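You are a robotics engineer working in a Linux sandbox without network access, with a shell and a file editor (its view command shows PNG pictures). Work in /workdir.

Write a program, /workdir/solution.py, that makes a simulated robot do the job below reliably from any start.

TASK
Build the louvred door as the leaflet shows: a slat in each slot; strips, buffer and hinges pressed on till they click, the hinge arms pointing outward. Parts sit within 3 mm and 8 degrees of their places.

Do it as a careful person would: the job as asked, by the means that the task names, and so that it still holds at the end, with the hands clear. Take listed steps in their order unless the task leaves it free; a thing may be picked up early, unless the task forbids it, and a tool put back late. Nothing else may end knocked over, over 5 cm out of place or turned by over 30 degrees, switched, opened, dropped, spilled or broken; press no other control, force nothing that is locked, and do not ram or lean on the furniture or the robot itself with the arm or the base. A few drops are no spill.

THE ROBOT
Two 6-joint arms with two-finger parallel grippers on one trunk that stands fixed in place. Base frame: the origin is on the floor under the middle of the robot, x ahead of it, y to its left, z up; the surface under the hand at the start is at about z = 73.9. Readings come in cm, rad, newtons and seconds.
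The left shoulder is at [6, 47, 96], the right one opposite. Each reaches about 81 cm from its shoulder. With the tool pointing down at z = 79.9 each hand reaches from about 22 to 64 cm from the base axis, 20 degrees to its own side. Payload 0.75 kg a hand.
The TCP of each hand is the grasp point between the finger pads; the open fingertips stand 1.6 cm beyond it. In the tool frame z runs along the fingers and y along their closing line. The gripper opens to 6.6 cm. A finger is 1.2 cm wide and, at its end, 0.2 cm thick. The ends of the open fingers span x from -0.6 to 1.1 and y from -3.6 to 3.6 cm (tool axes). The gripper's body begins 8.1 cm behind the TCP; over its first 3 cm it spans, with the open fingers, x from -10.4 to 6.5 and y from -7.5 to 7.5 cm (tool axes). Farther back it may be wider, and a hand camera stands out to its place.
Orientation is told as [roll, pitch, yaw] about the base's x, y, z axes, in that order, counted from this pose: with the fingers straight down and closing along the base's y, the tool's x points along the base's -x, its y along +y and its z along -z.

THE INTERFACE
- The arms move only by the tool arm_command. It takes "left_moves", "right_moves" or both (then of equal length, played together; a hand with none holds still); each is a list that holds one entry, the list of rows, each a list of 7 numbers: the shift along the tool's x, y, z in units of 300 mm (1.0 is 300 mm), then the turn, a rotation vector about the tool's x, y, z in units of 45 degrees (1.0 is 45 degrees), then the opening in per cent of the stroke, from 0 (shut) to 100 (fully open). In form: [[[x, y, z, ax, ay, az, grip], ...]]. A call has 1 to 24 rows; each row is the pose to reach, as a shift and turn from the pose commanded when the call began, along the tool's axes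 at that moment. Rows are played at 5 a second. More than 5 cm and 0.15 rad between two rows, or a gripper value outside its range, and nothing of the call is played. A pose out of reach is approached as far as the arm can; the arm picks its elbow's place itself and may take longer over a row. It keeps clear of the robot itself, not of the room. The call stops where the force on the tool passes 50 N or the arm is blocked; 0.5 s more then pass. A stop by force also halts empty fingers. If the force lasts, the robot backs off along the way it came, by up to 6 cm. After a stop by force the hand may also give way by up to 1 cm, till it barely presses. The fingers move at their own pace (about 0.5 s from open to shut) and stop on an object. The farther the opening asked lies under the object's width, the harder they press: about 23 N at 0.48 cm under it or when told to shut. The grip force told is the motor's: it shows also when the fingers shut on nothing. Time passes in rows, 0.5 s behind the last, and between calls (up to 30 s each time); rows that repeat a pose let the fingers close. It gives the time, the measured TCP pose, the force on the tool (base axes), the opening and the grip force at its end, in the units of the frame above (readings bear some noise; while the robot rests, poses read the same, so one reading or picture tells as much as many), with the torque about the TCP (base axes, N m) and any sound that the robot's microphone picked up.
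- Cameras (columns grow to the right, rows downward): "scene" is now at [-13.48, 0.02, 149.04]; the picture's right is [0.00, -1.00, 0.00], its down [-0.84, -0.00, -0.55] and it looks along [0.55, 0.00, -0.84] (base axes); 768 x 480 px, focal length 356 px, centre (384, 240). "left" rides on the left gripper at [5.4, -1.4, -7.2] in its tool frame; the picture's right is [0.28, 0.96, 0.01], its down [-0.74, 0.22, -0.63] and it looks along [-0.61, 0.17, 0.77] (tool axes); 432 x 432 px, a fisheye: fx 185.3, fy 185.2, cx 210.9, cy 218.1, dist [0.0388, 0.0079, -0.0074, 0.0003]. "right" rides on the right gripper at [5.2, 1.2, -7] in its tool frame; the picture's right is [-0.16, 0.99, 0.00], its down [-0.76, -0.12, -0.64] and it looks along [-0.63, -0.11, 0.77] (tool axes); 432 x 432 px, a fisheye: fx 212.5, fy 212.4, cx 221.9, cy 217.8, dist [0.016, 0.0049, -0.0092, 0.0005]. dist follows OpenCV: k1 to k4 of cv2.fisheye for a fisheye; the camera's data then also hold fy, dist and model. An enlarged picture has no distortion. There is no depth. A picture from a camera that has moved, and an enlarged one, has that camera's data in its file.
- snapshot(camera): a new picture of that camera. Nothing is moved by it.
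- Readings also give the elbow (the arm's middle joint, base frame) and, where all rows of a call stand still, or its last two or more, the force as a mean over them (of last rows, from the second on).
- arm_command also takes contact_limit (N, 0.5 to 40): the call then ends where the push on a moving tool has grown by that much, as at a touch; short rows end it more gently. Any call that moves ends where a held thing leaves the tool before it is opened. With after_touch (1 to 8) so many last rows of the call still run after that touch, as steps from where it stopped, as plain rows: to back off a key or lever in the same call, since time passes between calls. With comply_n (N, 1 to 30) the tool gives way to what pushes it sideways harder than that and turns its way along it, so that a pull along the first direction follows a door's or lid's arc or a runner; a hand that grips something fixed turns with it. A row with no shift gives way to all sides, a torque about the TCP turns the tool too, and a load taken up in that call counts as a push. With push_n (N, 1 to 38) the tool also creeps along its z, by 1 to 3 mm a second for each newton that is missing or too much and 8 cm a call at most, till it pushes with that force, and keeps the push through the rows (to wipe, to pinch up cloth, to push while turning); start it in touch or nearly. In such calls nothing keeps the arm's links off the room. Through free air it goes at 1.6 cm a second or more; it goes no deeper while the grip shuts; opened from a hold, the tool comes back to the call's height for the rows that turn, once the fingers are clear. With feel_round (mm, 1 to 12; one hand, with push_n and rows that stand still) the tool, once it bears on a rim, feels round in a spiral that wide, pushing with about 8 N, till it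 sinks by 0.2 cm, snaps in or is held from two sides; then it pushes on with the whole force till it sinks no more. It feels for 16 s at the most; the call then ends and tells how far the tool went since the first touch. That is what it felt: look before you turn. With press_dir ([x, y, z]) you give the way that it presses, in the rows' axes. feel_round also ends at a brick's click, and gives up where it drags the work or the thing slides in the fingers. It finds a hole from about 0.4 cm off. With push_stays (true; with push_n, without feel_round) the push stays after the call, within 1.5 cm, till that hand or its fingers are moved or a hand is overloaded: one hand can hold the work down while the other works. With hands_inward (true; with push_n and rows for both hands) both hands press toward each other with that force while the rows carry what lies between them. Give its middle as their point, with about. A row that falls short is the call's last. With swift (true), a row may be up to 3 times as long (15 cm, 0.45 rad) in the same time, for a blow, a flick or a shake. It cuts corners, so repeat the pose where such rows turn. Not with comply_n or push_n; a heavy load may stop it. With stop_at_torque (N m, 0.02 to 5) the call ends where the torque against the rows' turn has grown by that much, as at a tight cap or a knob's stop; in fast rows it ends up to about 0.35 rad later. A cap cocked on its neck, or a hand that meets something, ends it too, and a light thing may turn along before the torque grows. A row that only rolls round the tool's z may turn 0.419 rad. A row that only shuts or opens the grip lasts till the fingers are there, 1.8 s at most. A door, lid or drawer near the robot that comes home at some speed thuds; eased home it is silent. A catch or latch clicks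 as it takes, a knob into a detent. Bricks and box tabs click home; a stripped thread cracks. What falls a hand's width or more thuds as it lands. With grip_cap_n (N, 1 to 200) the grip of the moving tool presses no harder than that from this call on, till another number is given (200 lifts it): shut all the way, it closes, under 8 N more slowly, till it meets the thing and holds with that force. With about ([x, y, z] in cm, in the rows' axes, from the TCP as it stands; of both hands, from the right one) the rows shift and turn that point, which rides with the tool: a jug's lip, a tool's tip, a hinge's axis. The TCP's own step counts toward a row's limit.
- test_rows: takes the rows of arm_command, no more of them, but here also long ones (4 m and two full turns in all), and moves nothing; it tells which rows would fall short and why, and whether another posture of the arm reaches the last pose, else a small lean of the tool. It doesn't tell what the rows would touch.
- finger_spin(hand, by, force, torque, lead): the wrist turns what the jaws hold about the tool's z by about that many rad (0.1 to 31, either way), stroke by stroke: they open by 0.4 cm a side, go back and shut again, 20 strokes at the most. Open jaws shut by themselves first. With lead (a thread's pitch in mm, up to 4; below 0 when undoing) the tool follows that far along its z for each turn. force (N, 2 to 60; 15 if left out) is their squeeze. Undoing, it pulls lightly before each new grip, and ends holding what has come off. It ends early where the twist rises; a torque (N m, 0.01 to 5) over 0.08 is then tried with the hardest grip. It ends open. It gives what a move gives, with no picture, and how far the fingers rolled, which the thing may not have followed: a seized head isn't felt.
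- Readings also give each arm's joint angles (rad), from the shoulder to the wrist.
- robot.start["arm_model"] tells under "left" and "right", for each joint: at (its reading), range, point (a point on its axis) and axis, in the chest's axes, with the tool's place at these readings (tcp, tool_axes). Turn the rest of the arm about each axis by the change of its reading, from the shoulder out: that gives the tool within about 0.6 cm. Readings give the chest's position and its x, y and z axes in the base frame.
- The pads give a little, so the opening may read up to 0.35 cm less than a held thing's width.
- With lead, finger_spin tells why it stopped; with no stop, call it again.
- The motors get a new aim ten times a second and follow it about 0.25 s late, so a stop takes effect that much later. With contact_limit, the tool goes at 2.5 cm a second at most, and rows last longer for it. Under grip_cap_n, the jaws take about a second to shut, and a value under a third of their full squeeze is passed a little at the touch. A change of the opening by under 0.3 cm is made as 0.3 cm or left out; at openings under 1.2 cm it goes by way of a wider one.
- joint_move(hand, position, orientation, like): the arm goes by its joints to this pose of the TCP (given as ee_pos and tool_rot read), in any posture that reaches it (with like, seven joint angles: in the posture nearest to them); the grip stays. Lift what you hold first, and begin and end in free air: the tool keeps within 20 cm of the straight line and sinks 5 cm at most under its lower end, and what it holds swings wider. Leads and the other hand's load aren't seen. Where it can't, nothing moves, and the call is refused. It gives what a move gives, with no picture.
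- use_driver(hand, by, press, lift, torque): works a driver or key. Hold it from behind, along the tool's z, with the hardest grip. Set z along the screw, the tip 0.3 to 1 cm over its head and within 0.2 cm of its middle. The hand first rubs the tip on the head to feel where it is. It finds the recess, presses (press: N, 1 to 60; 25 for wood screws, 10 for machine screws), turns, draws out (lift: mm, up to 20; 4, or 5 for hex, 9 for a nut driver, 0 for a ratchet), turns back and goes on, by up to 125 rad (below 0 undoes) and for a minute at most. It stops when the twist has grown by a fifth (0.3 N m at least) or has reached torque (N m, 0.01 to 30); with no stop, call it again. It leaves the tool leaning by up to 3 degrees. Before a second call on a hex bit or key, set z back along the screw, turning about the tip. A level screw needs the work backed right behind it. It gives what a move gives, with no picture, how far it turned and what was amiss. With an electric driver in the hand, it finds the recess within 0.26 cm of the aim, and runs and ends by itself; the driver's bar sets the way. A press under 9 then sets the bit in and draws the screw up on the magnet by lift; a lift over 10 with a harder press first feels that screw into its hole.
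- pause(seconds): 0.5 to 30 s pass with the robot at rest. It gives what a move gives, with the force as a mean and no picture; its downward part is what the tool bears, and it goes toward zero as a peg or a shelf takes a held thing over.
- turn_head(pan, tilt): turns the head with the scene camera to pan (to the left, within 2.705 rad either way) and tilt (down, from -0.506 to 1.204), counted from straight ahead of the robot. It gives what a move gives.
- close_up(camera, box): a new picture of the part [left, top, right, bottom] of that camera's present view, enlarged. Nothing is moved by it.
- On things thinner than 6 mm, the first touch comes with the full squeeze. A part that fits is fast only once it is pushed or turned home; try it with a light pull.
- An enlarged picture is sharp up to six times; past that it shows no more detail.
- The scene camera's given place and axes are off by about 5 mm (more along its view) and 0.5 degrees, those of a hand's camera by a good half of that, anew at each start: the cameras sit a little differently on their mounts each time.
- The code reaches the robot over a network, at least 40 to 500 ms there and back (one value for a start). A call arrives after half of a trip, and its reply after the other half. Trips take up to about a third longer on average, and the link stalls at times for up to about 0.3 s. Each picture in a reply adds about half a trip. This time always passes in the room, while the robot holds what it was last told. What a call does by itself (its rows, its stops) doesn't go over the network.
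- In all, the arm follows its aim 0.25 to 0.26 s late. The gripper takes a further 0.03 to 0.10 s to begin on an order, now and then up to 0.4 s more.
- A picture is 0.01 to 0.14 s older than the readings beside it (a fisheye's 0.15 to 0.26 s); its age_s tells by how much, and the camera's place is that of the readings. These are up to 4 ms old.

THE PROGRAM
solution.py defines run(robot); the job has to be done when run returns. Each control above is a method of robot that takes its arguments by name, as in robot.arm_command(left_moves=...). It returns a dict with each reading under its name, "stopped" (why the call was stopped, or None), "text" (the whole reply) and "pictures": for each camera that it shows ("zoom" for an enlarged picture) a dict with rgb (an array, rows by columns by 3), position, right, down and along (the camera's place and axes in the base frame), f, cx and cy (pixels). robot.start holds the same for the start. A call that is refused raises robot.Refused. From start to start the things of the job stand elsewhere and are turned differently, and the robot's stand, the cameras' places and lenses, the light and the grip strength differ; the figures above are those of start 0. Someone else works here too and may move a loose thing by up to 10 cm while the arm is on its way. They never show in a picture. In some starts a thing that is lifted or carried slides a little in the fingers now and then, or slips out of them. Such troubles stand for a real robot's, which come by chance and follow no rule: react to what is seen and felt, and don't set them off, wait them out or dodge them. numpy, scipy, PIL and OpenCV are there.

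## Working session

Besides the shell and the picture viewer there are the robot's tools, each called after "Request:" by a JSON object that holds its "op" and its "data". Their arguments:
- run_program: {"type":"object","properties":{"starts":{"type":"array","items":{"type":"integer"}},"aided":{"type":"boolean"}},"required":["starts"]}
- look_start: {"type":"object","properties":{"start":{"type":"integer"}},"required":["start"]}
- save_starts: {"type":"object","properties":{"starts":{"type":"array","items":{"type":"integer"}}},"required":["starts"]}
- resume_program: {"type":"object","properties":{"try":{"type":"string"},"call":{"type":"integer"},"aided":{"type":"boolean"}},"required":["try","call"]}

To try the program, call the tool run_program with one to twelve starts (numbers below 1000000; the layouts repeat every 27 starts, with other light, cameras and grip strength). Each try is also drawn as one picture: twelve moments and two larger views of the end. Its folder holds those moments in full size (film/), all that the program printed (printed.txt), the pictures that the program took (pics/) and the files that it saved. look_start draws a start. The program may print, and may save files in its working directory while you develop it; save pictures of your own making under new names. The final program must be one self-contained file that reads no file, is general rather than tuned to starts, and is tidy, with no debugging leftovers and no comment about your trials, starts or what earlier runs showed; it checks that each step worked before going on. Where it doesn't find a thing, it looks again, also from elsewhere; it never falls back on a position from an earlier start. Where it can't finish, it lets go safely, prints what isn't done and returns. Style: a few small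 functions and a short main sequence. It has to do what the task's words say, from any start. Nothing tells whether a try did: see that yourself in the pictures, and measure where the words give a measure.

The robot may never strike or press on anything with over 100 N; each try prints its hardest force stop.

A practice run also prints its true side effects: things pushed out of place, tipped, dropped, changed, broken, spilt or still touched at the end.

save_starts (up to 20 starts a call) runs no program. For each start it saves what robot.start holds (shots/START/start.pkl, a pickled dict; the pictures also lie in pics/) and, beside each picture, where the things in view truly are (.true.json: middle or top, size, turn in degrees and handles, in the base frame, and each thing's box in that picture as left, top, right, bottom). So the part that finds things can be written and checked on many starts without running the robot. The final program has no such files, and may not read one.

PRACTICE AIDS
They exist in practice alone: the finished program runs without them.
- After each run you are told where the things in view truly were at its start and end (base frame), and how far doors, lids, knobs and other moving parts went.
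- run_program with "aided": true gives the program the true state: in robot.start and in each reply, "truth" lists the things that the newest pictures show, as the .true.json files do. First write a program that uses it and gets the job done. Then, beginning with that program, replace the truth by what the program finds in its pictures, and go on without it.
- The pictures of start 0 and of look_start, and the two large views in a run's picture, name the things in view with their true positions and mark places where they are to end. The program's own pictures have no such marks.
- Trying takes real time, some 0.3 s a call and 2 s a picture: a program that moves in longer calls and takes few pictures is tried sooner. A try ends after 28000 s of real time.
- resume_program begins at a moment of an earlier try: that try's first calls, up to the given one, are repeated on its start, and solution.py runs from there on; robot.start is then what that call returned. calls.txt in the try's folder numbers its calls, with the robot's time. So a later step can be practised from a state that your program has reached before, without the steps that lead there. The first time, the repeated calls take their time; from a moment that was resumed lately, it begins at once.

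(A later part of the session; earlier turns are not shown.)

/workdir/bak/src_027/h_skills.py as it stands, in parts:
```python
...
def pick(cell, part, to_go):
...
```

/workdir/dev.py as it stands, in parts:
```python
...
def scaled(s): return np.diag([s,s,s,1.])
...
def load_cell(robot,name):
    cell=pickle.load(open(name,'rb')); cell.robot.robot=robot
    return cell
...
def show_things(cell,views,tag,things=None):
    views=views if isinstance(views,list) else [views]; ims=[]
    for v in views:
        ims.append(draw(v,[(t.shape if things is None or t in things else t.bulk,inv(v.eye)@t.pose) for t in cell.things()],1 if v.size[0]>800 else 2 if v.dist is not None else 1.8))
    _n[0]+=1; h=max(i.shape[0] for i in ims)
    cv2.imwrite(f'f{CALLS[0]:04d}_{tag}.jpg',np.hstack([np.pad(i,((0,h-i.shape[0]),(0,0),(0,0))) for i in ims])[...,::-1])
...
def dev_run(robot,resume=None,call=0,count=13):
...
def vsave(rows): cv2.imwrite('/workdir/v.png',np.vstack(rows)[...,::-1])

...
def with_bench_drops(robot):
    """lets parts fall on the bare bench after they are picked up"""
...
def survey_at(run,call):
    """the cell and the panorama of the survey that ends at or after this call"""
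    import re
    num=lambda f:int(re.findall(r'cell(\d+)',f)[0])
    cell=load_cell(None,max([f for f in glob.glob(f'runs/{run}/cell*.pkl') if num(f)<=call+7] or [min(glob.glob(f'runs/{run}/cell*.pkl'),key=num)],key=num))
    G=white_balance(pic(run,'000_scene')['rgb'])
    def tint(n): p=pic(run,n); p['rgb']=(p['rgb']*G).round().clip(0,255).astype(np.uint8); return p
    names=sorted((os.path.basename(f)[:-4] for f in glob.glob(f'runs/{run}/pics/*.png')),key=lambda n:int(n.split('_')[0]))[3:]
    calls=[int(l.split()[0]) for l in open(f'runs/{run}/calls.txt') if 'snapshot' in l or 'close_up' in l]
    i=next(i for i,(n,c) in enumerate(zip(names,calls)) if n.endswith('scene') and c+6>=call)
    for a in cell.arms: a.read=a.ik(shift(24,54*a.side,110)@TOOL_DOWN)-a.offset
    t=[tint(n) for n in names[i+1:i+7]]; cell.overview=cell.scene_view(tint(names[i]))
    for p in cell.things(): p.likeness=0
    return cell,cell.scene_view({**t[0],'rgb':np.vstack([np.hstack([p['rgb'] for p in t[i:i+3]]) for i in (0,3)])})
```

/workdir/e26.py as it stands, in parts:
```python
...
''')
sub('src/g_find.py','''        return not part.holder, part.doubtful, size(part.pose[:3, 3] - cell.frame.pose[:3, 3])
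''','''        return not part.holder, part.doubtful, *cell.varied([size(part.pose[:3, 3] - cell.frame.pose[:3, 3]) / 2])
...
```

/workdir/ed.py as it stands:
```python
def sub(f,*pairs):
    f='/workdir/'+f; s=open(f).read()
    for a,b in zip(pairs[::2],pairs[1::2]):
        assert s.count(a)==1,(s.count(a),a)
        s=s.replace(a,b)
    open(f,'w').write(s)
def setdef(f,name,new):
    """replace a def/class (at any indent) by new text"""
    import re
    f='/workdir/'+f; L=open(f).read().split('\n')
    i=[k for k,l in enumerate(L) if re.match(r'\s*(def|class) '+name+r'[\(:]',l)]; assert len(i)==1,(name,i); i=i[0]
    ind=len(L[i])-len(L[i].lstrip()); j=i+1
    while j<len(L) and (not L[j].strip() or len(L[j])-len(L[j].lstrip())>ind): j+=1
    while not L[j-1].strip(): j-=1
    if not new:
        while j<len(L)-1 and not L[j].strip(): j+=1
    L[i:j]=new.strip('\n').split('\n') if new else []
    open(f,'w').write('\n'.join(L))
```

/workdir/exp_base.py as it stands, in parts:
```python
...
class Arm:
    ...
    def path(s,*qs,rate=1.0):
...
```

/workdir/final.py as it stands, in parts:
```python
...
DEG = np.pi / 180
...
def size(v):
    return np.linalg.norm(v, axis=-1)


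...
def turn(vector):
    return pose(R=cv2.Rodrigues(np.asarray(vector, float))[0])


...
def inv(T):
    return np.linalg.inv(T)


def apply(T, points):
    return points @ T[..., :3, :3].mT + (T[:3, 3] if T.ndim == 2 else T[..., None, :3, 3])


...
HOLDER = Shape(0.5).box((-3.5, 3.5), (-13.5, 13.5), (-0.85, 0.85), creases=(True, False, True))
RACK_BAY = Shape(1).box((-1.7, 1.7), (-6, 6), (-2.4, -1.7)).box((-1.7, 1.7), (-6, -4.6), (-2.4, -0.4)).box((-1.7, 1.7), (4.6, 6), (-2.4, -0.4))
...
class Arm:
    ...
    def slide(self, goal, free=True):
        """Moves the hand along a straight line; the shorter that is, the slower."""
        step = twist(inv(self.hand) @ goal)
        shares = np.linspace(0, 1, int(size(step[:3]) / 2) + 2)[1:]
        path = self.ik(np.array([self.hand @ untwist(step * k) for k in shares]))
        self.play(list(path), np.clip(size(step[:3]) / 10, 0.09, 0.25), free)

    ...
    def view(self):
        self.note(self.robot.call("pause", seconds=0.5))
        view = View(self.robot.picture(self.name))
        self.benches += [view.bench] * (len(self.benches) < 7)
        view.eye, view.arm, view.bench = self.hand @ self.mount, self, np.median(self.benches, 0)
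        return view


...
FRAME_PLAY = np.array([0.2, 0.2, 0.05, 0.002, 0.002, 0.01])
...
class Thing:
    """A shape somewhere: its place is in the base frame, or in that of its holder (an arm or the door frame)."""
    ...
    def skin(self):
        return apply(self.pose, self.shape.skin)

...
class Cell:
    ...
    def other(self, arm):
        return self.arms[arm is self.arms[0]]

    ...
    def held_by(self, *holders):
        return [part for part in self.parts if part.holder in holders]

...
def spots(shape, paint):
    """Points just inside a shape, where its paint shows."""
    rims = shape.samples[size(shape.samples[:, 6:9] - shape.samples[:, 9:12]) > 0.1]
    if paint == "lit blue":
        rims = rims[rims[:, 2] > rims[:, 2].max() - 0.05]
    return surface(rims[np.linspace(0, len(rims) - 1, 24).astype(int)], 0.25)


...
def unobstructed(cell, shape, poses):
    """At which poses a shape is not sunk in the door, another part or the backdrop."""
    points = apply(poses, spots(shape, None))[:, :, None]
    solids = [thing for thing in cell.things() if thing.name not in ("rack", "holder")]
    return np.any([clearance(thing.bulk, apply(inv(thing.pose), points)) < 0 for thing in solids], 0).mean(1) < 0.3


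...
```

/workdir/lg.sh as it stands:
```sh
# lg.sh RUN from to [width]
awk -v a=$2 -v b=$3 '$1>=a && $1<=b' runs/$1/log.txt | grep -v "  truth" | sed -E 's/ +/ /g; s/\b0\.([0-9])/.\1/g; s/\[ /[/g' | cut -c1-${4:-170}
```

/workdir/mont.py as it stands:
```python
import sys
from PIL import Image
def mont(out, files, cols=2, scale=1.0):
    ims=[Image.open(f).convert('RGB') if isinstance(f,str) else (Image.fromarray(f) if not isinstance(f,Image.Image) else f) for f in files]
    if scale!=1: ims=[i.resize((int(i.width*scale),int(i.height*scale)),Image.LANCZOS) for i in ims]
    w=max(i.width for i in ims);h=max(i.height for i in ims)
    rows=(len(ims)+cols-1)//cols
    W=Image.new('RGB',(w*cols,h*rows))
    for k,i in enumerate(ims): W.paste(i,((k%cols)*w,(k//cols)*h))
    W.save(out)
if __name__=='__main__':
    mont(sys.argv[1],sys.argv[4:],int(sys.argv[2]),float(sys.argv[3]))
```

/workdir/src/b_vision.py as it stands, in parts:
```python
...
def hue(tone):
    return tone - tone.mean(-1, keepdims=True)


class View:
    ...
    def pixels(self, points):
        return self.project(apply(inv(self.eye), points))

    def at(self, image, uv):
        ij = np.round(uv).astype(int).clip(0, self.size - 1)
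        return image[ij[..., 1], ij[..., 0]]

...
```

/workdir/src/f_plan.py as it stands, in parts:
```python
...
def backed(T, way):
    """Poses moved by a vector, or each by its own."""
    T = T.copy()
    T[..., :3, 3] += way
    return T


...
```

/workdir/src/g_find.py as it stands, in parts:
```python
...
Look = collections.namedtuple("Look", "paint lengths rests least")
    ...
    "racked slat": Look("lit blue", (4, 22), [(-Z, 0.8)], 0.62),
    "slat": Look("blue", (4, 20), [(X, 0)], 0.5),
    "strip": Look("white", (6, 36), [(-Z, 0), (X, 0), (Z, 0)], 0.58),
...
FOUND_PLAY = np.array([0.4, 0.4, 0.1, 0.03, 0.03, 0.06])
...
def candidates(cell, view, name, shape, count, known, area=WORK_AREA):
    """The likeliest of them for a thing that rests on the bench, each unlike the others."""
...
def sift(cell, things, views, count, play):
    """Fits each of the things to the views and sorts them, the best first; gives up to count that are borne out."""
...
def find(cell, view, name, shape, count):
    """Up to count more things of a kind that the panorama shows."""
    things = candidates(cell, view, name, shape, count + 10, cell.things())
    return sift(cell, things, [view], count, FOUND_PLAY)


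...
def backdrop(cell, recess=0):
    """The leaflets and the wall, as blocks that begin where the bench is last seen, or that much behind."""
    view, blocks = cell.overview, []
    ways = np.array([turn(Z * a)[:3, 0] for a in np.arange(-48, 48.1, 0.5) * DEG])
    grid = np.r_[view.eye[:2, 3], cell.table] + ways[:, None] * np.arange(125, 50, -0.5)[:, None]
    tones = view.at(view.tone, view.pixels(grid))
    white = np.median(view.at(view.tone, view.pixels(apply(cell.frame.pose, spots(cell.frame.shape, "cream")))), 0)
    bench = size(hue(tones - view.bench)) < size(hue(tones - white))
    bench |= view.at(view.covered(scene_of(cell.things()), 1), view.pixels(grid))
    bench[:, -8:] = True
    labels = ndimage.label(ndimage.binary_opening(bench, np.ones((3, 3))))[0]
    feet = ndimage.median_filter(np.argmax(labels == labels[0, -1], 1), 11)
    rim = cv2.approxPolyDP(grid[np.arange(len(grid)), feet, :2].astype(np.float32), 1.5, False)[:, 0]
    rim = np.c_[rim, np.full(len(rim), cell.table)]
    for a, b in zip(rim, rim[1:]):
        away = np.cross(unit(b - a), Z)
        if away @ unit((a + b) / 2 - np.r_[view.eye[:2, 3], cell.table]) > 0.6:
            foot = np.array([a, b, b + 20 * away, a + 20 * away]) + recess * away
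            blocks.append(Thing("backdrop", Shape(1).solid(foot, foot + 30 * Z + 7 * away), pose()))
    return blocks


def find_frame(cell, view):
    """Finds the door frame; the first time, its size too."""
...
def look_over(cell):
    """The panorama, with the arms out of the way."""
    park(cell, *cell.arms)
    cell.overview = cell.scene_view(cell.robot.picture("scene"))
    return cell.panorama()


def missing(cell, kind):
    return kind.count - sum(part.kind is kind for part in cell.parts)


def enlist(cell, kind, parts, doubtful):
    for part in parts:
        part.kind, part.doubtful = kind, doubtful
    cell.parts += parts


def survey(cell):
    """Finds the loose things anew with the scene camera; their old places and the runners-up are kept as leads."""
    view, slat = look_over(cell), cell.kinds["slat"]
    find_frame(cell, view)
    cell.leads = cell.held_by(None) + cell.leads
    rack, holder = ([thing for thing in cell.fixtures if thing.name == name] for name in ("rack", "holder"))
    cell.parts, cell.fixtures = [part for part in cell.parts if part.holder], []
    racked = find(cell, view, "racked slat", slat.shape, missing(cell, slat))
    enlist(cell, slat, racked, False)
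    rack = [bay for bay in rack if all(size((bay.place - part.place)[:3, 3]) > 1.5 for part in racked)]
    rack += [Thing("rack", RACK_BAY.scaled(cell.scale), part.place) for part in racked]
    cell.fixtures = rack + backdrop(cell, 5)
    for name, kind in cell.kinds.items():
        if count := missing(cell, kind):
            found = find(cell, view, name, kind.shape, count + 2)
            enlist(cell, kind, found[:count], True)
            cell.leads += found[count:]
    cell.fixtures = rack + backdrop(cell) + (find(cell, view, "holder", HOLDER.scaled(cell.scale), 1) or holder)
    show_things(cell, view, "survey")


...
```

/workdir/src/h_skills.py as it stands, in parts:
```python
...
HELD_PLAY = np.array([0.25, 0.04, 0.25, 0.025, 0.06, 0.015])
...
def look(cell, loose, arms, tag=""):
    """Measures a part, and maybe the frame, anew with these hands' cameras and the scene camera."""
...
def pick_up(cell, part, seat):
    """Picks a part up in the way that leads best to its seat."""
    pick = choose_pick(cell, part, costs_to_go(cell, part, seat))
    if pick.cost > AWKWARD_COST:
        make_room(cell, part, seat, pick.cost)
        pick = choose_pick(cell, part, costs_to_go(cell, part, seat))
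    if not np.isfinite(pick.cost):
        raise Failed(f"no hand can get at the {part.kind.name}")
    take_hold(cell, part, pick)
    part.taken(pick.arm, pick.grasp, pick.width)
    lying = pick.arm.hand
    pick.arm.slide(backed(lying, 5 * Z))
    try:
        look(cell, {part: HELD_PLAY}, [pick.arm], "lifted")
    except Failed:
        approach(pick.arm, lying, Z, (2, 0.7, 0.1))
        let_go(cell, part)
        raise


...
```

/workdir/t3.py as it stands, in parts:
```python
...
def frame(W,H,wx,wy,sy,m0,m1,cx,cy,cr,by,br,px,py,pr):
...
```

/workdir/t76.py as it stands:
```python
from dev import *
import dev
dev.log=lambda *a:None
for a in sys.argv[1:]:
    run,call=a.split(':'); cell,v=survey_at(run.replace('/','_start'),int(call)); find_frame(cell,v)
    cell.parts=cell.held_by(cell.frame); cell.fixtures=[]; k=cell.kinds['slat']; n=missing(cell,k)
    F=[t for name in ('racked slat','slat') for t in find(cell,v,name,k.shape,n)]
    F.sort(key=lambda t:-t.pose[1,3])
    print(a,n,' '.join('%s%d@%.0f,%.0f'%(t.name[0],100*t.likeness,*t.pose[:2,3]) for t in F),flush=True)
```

```bash
cd /workdir && cat > t77.py <<'E'
from dev import *
import re
for d in sorted(glob.glob('runs/03[3-9]_start*')+glob.glob('runs/040_start*')):
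    fs=sorted(glob.glob(d+'/cell*.pkl'),key=lambda f:int(re.findall(r'cell(\d+)',f)[0]))
    out=[]
    for f in fs[:1]+fs[-1:]:
        try: cell=load_cell(None,f)
        except Exception as e: out.append('?'); continue
        P=np.concatenate([t.shape.skin for t in cell.fixtures if t.name=='backdrop']); P=P[(P[:,2]<cell.table+1)&(np.abs(P[:,1])<40)]
        out.append('%.0f'%P[:,0].min())
    print(d[5:].replace('_start','/'),'/'.join(out),end='; ')
E
python t77.py
```

```text
033/40 53/53; 033/41 61/65; 033/62 67/67; 033/67 53/53; 033/84 57/57; 033/87 63/63; 033/91 60/60; 033/93 70/71; 033/96 63/63; 033/98 58/58; 034/108 95/95; 034/110 64/64; 034/111 ; 034/112 60/60; 034/114 62/62; 034/115 66/66; 034/118 ; 034/119 105/105; 034/120 71/71; 034/123 100/100; 034/124 105/105; 034/125 58/58; 035/138 ; 035/145 ; 035/151 ; 036/172 61/61; 036/173 105/105; 036/174 71/71; 036/175 52/52; 036/176 92/106; 036/177 106/106; 036/178 106/106; 036/179 95/96; 036/180 95/95; 036/181 60/60; 037/162 91/91; 037/163 106/105; 037/164 63/63; 037/165 57/57; 037/166 60/60; 037/167 62/62; 037/168 62/62; 037/169 66/66; 037/170 91/91; 037/171 72/72; 038/189 96/96; 038/190 90/90; 038/191 64/64; 038/192 56/56; 038/193 60/60; 038/194 62/62; 038/195 63/63; 038/196 66/66; 038/197 99/99; 038/198 72/72; 039/199 60/60; 039/200 100/100; 039/201 103/71; 039/202 53/53; 039/203 92/100; 039/204 93/93; 039/205 105/105; 039/206 96/96; 039/207 58/58; 039/208 64/64; 040/216 95/95; 040/218 63/63; 040/220 60/60; 040/223 66/66; 040/226 60/60; 040/229 53/53; 040/231 100/100; 040/234 106/106; 
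```

```bash
cd /workdir && cat > t78.py <<'E'
from dev import *
import re
rows=[]
for a in sys.argv[1:]:
    d='runs/'+a.replace('/','_start')
    f=sorted(glob.glob(d+'/cell*.pkl'),key=lambda f:int(re.findall(r'cell(\d+)',f)[0]))[0]
    cell=load_cell(None,f); view=cell.overview
    cell.fixtures=[t for t in cell.fixtures if t.name!='backdrop']
    ways = np.array([turn(Z * a)[:3, 0] for a in np.arange(-48, 48.1, 0.5) * DEG])
    grid = np.r_[view.eye[:2, 3], cell.table] + ways[:, None] * np.arange(125, 50, -0.5)[:, None]
    tones = view.at(view.tone, view.pixels(grid))
    white = np.median(view.at(view.tone, view.pixels(apply(cell.frame.pose, spots(cell.frame.shape, "cream")))), 0)
    bench = size(hue(tones - view.bench)) < size(hue(tones - white))
    print(a,view.bench,white)
    rgb=view.at(view.rgb,view.pixels(grid))
    rows.append(np.hstack([cv2.resize(view.rgb,(480,300)),np.vstack([rgb.swapaxes(0,1)[:,::-1],np.dstack([bench.T[:,::-1]*255]*3).astype(np.uint8)])]))
vsave([np.hstack(rows[i:i+2]) for i in range(0,len(rows),2)])
E
python t78.py 040/234 039/207 039/200 039/206; grep -n "def hue" -A4 src/b_vision.py
```

```text
040/234 [5.282 5.033 4.742] [5.421 5.377 5.293]
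039/207 [5.185 4.943 4.707] [5.357 5.28  5.168]
039/200 [5.363 5.141 4.979] [5.605 5.577 5.546]
039/206 [5.311 5.165 4.961] [5.615 5.594 5.546]
119:def hue(tone):
120-    return tone - tone.mean(-1, keepdims=True)
121-
122-
123-class View:
```

View /workdir/v.png

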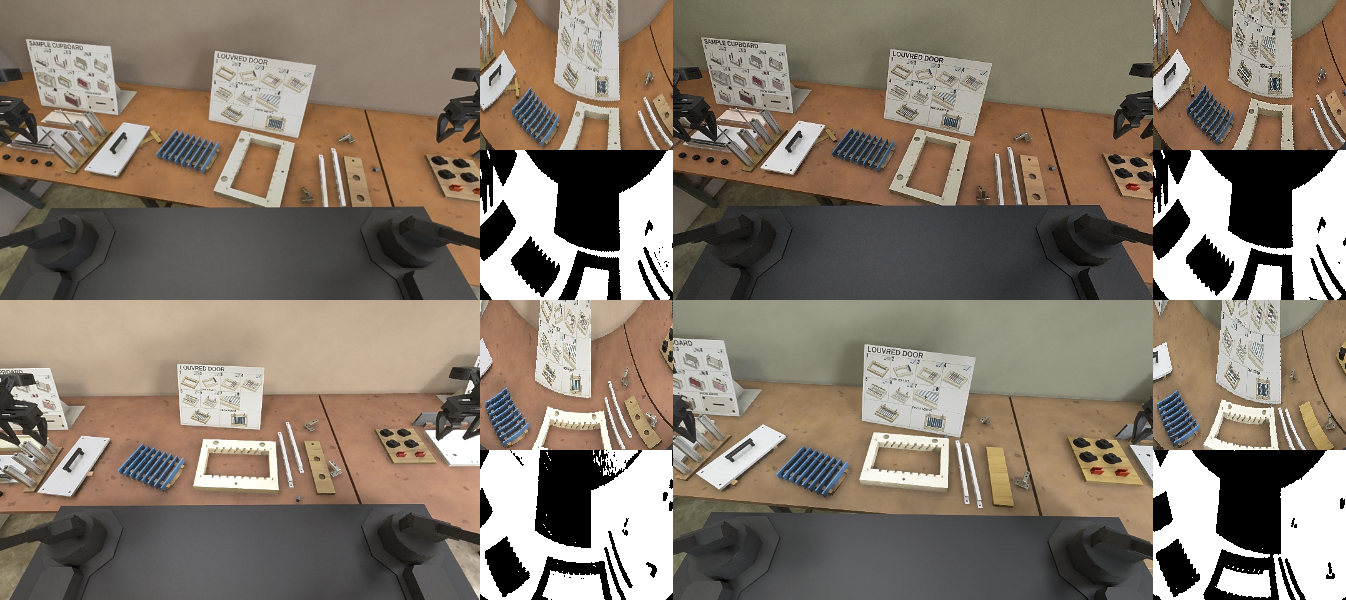

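```bash
cd /workdir && cat > e28.py <<'E'
from ed import *
setdef('src/g_find.py','find','''def find(cell, view, shape, count, *names):
    """Up to count more things of one shape that the panorama shows, with one of these looks."""
    things = [thing for name in names for thing in candidates(cell, view, name, shape, count + 10, cell.things())]
    return sift(cell, things, [view], count, FOUND_PLAY)
''')
sub('src/g_find.py','''    racked = find(cell, view, "racked slat", slat.shape, missing(cell, slat))
    enlist(cell, slat, racked, False)
''','''    slats = find(cell, view, slat.shape, missing(cell, slat), "racked slat", "slat")
    racked = [part for part in slats if part.name == "racked slat"]
    enlist(cell, slat, racked, cell.mishaps > 1)
''','''    cell.fixtures = rack + backdrop(cell, 5)
''','''    walls, cell.fixtures = backdrop(cell), rack + backdrop(cell, 5)
''','find(cell, view, name, kind.shape, count + 2)','find(cell, view, kind.shape, count + 2, name)',
'rack + backdrop(cell) + (find(cell, view, "holder", HOLDER.scaled(cell.scale), 1) or holder)','rack + walls + (find(cell, view, HOLDER.scaled(cell.scale), 1, "holder") or holder)',
'"slat": Look("blue", (4, 20), [(X, 0)], 0.5)','"slat": Look("blue", (4, 20), [(X, 0), (-Z, 0)], 0.53)')
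E
python e28.py; grep -n "find(" src/*.py t56.py t76.py t51.py| grep -v "^src/g_find"; grep -n "LOOKS\[" src/*.py | cut -c1-170; cat t56.sh t56.py
```

```text
t76.py:7:    F=[t for name in ('racked slat','slat') for t in find(cell,v,name,k.shape,n)]
src/g_find.py:108:    masks, paint = [view.covered(view.bodies) for view in views], LOOKS[kind.name].paint
src/g_find.py:134:    paint, (shortest, longest), _, _ = LOOKS[name]
src/g_find.py:150:    poses, scores = proposals(cell, view, name, shape, LOOKS[name].rests, known, area)
src/g_find.py:159:        scores = scores * np.where(alike & (apart < min(2.5, 0.15 * LOOKS[name].lengths[1])), 0, 1 - 0.1 * overlaps)
src/g_find.py:174:        thing.likeness, thing.place = likeness(fit, LOOKS[thing.name].paint), thing.nudged(untwist(fit.x[:6]))
src/g_find.py:179:    for thing in (thing for thing in things if thing.likeness > LOOKS[thing.name].least):
src/g_find.py:180:        uv = views[0].pixels(apply(thing.pose, spots(thing.shape, LOOKS[thing.name].paint)))
src/g_find.py:211:                 for down, _ in LOOKS[kind.name].rests[:4] for tilt in (0, 0.3, 0.6, 1.5, 3)
src/g_find.py:266:    if match < LOOKS["frame"].least:
src/g_find.py:324:    found, least = sift(cell, things, views, 1, CLOSE_PLAY), LOOKS[kind.name].least
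src/h_skills.py:34:    log("look", tag, [round(float(f.match(0)), 2) for f, _ in fits], tally(fit), "like", min(c for c, _, _ in evidence(fit, LOOKS[part.name].paint)), *
src/h_skills.py:37:        colours = min([0.7] + [found[0] for found in evidence(fit, LOOKS[part.name].paint)]) if thing is not cell.frame else 0.35
src/h_skills.py:138:    arm, downs = part.holder, [down for down, _ in LOOKS[part.name].rests]
for i in 0 1; do python t56.py $i "$@" > o_$i.txt 2>&1 & done; wait; cat o_0.txt o_1.txt | sort | paste - -
"""offline survey on pano/*.pkl: least true score and best false score of each kind: t56.py half [regex]"""
from dev import *
import dev,re
runs=[f for f in sorted(glob.glob('pano/*.pkl')) if len(sys.argv)<3 or re.search(sys.argv[2],f)]
dev.log=lambda *a:None; dev.show_things=lambda *a:None
for f in runs[int(sys.argv[1])::2]:
    cell,v=pickle.load(open(f,'rb')); v.bench=cell.overview.bench
    old=cell.parts+[f for f in cell.fixtures if f.name=='holder']; cell.parts=[]; cell.fixtures=[]
    R=RATED; R.clear(); dev.look_over=lambda c:v
    try: survey(cell)
    except Failed as e: print(f,e); continue
    out=[]
    for name in ('strip','hinge','buffer'):
        same=lambda a,b,d=1.2:a.name==b.name==name and size(a.skin.mean(0)-b.skin.mean(0))<d
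        new=[p for p in cell.parts if p.name==name]
        tr=[max([s for s,t in R if same(t,o)],default=0) for o in new]
        fl=max([s for s,t in R if t.name==name and not any(same(t,o,3.5) for o in new)],default=0)
        got=sum(any(same(p,o) for p in new) for o in old); n=sum(o.name==name for o in old)
        out.append('%s %s/%d%s'%(name[0],','.join('%d'%(100*t) for t in tr),100*fl,'' if got==n else ' !%d/%d'%(got,n)))
    print(f[5:8]+f[-6:-4],*out,flush=True)
```

```bash
cd /workdir && cp bak/src_040/g_find.py src/g_find.py && cat > e28.py <<'E'
from ed import *
setdef('src/g_find.py','survey','''def find_rack(cell, view, bays):
    """Finds the slats that stand beside others or in known bays; returns the rack's bays."""
    def neighbours(thing, others, within):
        return [other for other in others if other is not thing and size((other.place - thing.place)[:3, 3]) < within]

    slat = cell.kinds["slat"]
    found = find(cell, view, "racked slat", slat.shape, missing(cell, slat))
    racked = [part for part in found if neighbours(part, found + bays, 5)]
    enlist(cell, slat, racked, cell.mishaps > 1)
    empty = [bay for bay in bays if not neighbours(bay, racked, 1.5)]
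    return empty + [Thing("rack", RACK_BAY.scaled(cell.scale), part.place) for part in racked]


def survey(cell):
    """Finds the loose things anew with the scene camera; their old places and the runners-up are kept as leads."""
    view = look_over(cell)
    find_frame(cell, view)
    cell.leads = cell.held_by(None) + cell.leads
    rack, holder = ([thing for thing in cell.fixtures if thing.name == name] for name in ("rack", "holder"))
    cell.parts, cell.fixtures = [part for part in cell.parts if part.holder], []
    rack, walls = find_rack(cell, view, rack), backdrop(cell)
    cell.fixtures = rack + backdrop(cell, 5)
    for name, kind in cell.kinds.items():
        if count := missing(cell, kind):
            found = find(cell, view, name, kind.shape, count + 2)
            enlist(cell, kind, found[:count], True)
            cell.leads += found[count:]
    cell.fixtures = rack + walls + (find(cell, view, "holder", HOLDER.scaled(cell.scale), 1) or holder)
    show_things(cell, view, "survey")
''')
sub('src/g_find.py','"slat": Look("blue", (4, 20), [(X, 0)], 0.5)','"slat": Look("blue", (4, 20), [(X, 0), (-Z, 0)], 0.53)')
E
python e28.py; sh lg.sh 040_start216 0 2000 150 | grep -v "err\|rel \|witness\|misfit\|hover\|depth" | sed -n '/DROP/,$p' | grep "DROP\|FAILED\|find slat\|lifted\|pick\|=====\|NOW" | tail -50
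```

```text
 697 find slat 1 ['0', '0']
 708 find slat 1 ['*53', '53', '53', '0'] [45.7 -6.8 77.5]
 708 find slat 1 ['*53', '53', '51', '48'] [45.7 -6.8 77.4]
 718 find slat 1 ['*55', '55', '54', '43'] [42.7 -9.5 77.7]
 718 find slat 1 ['*61', '57', '55', '55'] [42.6 -9.4 78.9]
 718 pick right w0.6 at [0. 0. .8] z[0. .3 -1. ] x[-0. -1. -.3] 6.64 0 [0. 0. 0.]
 724 look pick [.53] 18/59 74/111 w31 like .08 [.03 .01 -.07 -0. 0. 0. ]
 724 FAILED the slat is not where it should be
 743 find slat 1 ['*51', '41', '41', '0'] [42.8 -2.2 81.1]
 743 find slat 1 ['*52', '50', '49', '47'] [42.8 -2.2 80.8]
 759 find slat 1 ['*54', '*53', '49', '0'] [41.4 -10.9 81.1] [43.1 -9.4 78.8]
 759 find slat 1 ['*56', '55', '54', '52'] [41.5 -10.9 81.1]
 759 pick right w0.6 at [0. 0. .8] z[0. 0. -1.] x[-0. -1. -0.] 2.14 0 [0. 0. 0.]
 764 look pick [.69] 46/84 99/126 w57 like .67 [-.24 -.6 -.05 0. -.01 -0. ]
 769 FAILED the slat is not between the right fingers
 787 find slat 1 ['*51', '49', '49', '40'] [44.4 -13. 77.5]
 787 find slat 1 ['42', '41', '40', '35']
 803 find slat 1 ['*52', '52', '31', '11'] [44.8 -9.7 78. ]
 803 find slat 1 ['*55', '52', '52', '48'] [44.7 -9.8 78. ]
 803 pick left w3.3 at [-.3 6.7 0. ] z[.9 -.5 -0. ] x[-.5 -.9 -0. ] 15.35 12 [.245 .107 .112]
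 811 look pick [.64] 94/125 13/40 w38 like .15 [.21 -.03 .06 0. 0. 0. ]
 816 FAILED the slat is not between the left fingers
 835 find slat 1 ['*50', '43', '42', '35'] [44.7 -13.9 77.6]
 835 find slat 1 ['*50', '49', '47', '46'] [44.7 -13.9 77.6]
 851 find slat 1 ['47', '40', '19', '0']
 851 find slat 1 ['*50', '49', '48', '53'] [40.5 -8. 83.8]
 859 find slat 1 ['5', '0', '0']
 869 find slat 1 ['0', '0']
 877 find slat 1 ['0', '0']
 886 find slat 1 ['39', '29', '0', '0']
 886 find slat 1 ['41', '39', '38', '38']
 894 find slat 1 ['36', '34', '10', '0']
 894 find slat 1 ['*56', '47', '44', '44'] [42.3 -7.2 77.9]
 904 find slat 1 ['*50', '41', '0', '0'] [42.4 -13.3 77.8]
 904 find slat 1 ['*54', '53', '53', '52'] [41.6 -12.5 79. ]
 904 pick right w0.6 at [0. 2.6 .8] z[0. .3 -1. ] x[-0. -1. -.3] 3.66 0 [0. 0. 0.]
 909 look pick [.49] 53/85 29/80 w40 like .5 [-.01 -.03 -.11 .01 0. -0. ]
 909 FAILED the slat is not where it should be
 927 find slat 1 ['*54', '42', '24', '20'] [44.8 -13.9 77.5]
 927 find slat 1 ['*53', '51', '50', '45'] [44.7 -13.9 77.7]
 927 pick right w3.3 at [.1 2.6 0. ] z[1. 0. -0.] x[0. -1. -0.] 9.87 0 [0. 0. 0.]
 933 look pick [.67] 74/102 68/110 w47 like .78 [-.17 .04 .2 -.01 0. -0. ]
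 942 look lifted [.66, .67] 70/94 58/95 w56 like .71 [-.12 -.08 .29 .01 -0. .02]
 943 DROP slat [33.909 -56.157 83.914] 3.44
 946 FAILED dropped
 950 NOW [([28.0, -38.1, 77.4], 97.0, 59), ([29.1, -41.0, 77.6], 97.0, 121), ([31.3, -46.8, 77.9], 97.0, 59), ([32.4, -49.7, 78.1], 97.0, 59), ([33.5,
 956 FAILED the door frame is not to be seen
 963 FAILED the door frame is not to be seen
 970 FAILED the door frame is not to be seen
 977 FAILED the door frame is not to be seen
```

```bash
cd /workdir && cat > e29.py <<'E'
from ed import *
sub('src/h_skills.py','''    """Picks a part up in the way that leads best to its seat."""''','''    """Picks a part up in the way that leads best to its seat; it is put back unless it is seen to come, and alone."""''',
'''    lying = pick.arm.hand
    pick.arm.slide(backed(lying, 5 * Z))
    try:
        look(cell, {part: HELD_PLAY}, [pick.arm], "lifted")
''','''    lying, loose = pick.arm.hand, {part: HELD_PLAY}
    if np.all(np.abs(inv(cell.frame.pose) @ lying)[:2, 3] < cell.frame.shape.skin.max(0)[:2]):
        loose[cell.frame] = FRAME_PLAY
    pick.arm.slide(backed(lying, 5 * Z))
    try:
        look(cell, loose, [pick.arm], "lifted")
''')
E
python e29.py; cat > t79.py <<'E'
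"""backdrop: nearest foot against the leaflet's truth"""
from dev import *
import re
for d in sorted(glob.glob('runs/03[4-9]_start*')+glob.glob('runs/04*_start*')):
    fs=sorted(glob.glob(d+'/cell*.pkl'),key=lambda f:int(re.findall(r'cell(\d+)',f)[0]))
    out=[]
    for f in fs[:1]+fs[-1:]:
        cell=load_cell(None,f); cell.fixtures=[]; cell.parts=[p for p in cell.parts if p.holder or p.name=='racked slat']
        P=np.concatenate([t.shape.skin for t in backdrop(cell)]); P=P[(P[:,2]<cell.table+1)&(np.abs(P[:,1])<45)]
        near=P[P[:,0]<P[:,0].min()+9]
        out.append('%.0f(%.0f,%.0f)'%(P[:,0].min(),near[:,1].min(),near[:,1].max()))
    if out: print(int(d.split('start')[1])%27,d[5:].replace('_start','/'),*out)
E
python t79.py | sort -n | awk '{if($1!=p){printf "\nL%s",$1;p=$1} printf " | %s %s",$3,$4}'
```

```text
 | 60(-29,-0) 60(-29,-4) | 59(-28,-4) 59(-28,-4) | 59(-28,-4) 60(-29,-0) | 59(-28,-4) 59(-28,-4)
L1 | 59(-10,28) 59(-10,28) | 59(-10,30) 59(-10,30)
L2 | 64(-8,31) 64(-8,30) | 63(-7,30) 63(-7,30) | 64(-8,31) 64(-8,31) | 63(-7,31) 64(-7,30)
L3 | 57(-32,8) 57(-31,8) | 56(-31,9) 57(-31,9)
L4 | 60(-5,29) 60(-5,29) | 60(-4,29) 60(-4,29) | 60(-9,28) 60(-9,29) | 60(-9,30) 60(-9,30)
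L5 | 62(2,39) 43(35,44) | 62(2,39) 62(2,39)
L6 | 62(-15,23) 62(-15,24) | 62(-15,24) 62(-15,24) | 63(-15,24) 63(-15,24)
L7 | 66(-19,19) 66(-19,19) | 66(-19,19) 66(-19,20) | 66(-19,21) 66(-19,19) | 66(-18,20) 66(-18,20)
L8 | 67(-14,22) 67(-14,22) | 67(-14,21) 67(-14,21)
L9 | 72(-16,20) 72(-16,20) | 72(-15,20) 72(-15,20)
L10 | 61(-13,24) 61(-14,24) | 60(-13,24) 60(-13,24) | 60(-12,24) 60(-12,24)
L11 | 62(-9,27) 62(-9,27) | 61(-9,28) 61(-9,28) | 62(-9,25) 62(-9,25)
L12 | 71(-8,32) 71(-7,31) | 70(-8,32) 70(-8,32) | 24(-43,-31) 71(-8,32)
L13 | 52(-19,19) 52(-19,19) | 53(-19,18) 53(-19,17) | 53(-19,18) 53(-19,18)
L14 | 61(-8,18) 65(-9,27) | 61(-8,16) 65(-9,28)
L15 | 63(-15,25) 63(-15,25) | 64(-15,25) 64(-15,25) | 63(-15,26) 63(-16,26) | 63(-15,26) 63(-15,26)
L16 | 60(5,42) 60(5,42) | 60(5,42) 60(5,42) | 60(5,42) 60(5,42)
L17 | 58(-19,20) 58(-20,11) | 58(-20,16) 60(-18,23) | 58(-21,16) 58(-21,16)
L18 | 57(-29,3) 57(-29,3) | 58(-28,4) 58(-28,3) | 57(-29,4) 57(-29,4)
L19 | 60(-22,19) 60(-22,18) | 60(-21,19) 60(-21,19)
```

```bash
cd /workdir && cat > t78.py <<'E'
from dev import *
import re
rows=[]
for a in sys.argv[1:]:
    a,i=a.split(':'); d='runs/'+a.replace('/','_start')
    f=sorted(glob.glob(d+'/cell*.pkl'),key=lambda f:int(re.findall(r'cell(\d+)',f)[0]))[int(i)]
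    cell=load_cell(None,f); view=cell.overview
    cell.fixtures=[]; cell.parts=[p for p in cell.parts if p.holder or p.name=='racked slat']
    ways = np.array([turn(Z * a)[:3, 0] for a in np.arange(-48, 48.1, 0.5) * DEG])
    grid = np.r_[view.eye[:2, 3], cell.table] + ways[:, None] * np.arange(125, 50, -0.5)[:, None]
    tones = view.at(view.tone, view.pixels(grid))
    white = np.median(view.at(view.tone, view.pixels(apply(cell.frame.pose, spots(cell.frame.shape, "cream")))), 0)
    bench = size(hue(tones - view.bench)) < size(hue(tones - white))
    rgb=view.at(view.rgb,view.pixels(grid)); im=view.rgb.copy()
    for t in backdrop(cell):
        P=t.shape.skin; P=P[P[:,2]<cell.table+.1]
        cv2.polylines(im,[cv2.convexHull(view.pixels(P).astype(np.int32))],True,(255,0,0),2)
    rows.append(np.hstack([cv2.resize(im,(480,300)),np.vstack([rgb.swapaxes(0,1)[:,::-1],np.dstack([bench.T[:,::-1]*255]*3).astype(np.uint8)])]))
vsave([np.hstack(rows[i:i+2]) for i in range(0,len(rows),2)])
E
python t78.py 039/201:0 037/167:-1
```

```text
(no output)
```

View /workdir/v.png

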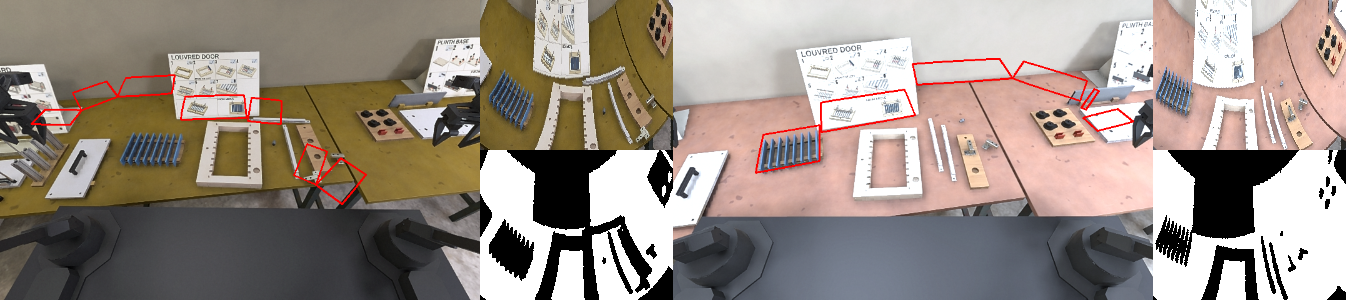

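```bash
cd /workdir && cat > e30.py <<'E'
from ed import *
sub('src/g_find.py','''    rack, walls = find_rack(cell, view, rack), backdrop(cell)
''','''    rack = find_rack(cell, view, rack)
''','''    cell.fixtures = rack + walls + (find(cell, view, "holder", HOLDER.scaled(cell.scale), 1) or holder)
''','''    cell.fixtures = rack + (find(cell, view, "holder", HOLDER.scaled(cell.scale), 1) or holder)
    cell.fixtures += backdrop(cell)
''','''    feet = ndimage.median_filter(np.argmax(labels == labels[0, -1], 1), 11)
''','''    wide = (labels > 0) & (np.bincount(labels.ravel())[labels] > 600)
    feet = ndimage.median_filter(np.argmax(wide, 1), 11)
''')
sub('t79.py',"cell.fixtures=[]; cell.parts=[p for p in cell.parts if p.holder or p.name=='racked slat']","cell.fixtures=[t for t in cell.fixtures if t.name=='rack']; cell.parts=[p for p in cell.parts if p.holder or not out]")
sub('t79.py',"fs[:1]+fs[-1:]","fs[:1]*2")
E
python e30.py; python t79.py | sort -n | awk '{if($1!=p){printf "\nL%s",$1;p=$1} printf " | %s %s",$3,($4==$3?"=":$4)}'
```

```text
 | 64(-30,9) 60(-29,-0) | 64(-30,8) 59(-28,-4) | 63(-30,9) 59(-28,-4) | 64(-30,8) 59(-28,-4)
L1 | 59(-10,28) = | 59(-10,30) =
L2 | 64(-8,31) = | 63(-7,30) = | 64(-8,31) = | 63(-7,31) =
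L3 | 57(-32,8) = | 56(-31,9) =
L4 | 60(-5,29) = | 60(-4,29) = | 60(-9,28) = | 60(-9,30) =
L5 | 62(2,39) = | 62(2,39) =
L6 | 62(-15,23) = | 62(-15,24) = | 63(-15,24) =
L7 | 66(-19,19) = | 66(-19,19) = | 66(-19,21) = | 66(-18,20) =
L8 | 67(-14,22) = | 67(-14,22) 67(-14,21)
L9 | 72(-16,20) = | 72(-15,20) =
L10 | 61(-13,24) = | 60(-13,24) = | 60(-12,24) =
L11 | 62(-9,27) = | 61(-9,28) = | 62(-9,25) =
L12 | 71(-8,32) = | 71(-8,32) 70(-8,32) | 71(-8,32) 70(-10,32)
L13 | 52(-19,19) = | 53(-19,18) = | 53(-19,18) =
L14 | 65(-9,27) 61(-8,18) | 65(-9,28) 61(-8,16)
L15 | 63(-15,25) = | 64(-15,25) = | 63(-15,26) = | 63(-15,26) =
L16 | 60(5,42) = | 60(5,42) = | 60(5,42) =
L17 | 58(-20,20) 58(-19,20) | 58(-20,16) = | 58(-21,16) =
L18 | 57(-29,3) = | 58(-28,4) = | 57(-29,4) =
L19 | 60(-22,19) = | 60(-21,19) =
```

```bash
cd /workdir && cat >> dev.py <<'E'

def with_doubts():
    """racked slats are doubtful at some seats"""
    cp=checkpoint
    def check(cell,name):
        cp(cell,name); i=len(cell.held_by(cell.frame))
        for p in cell.held_by(None):
            if p.name=='racked slat': p.doubtful=i in (0,3,6)
    globals()['checkpoint']=check
E
cat > sol_bench.py <<'E'
import sys; sys.path.insert(0,'/workdir')
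import dev
def run(robot):
    dev.with_bench_drops(robot); dev.with_doubts(); dev.dev_run(robot)
E
cp sol_bench.py solution.py
```

```text
(no output)
```

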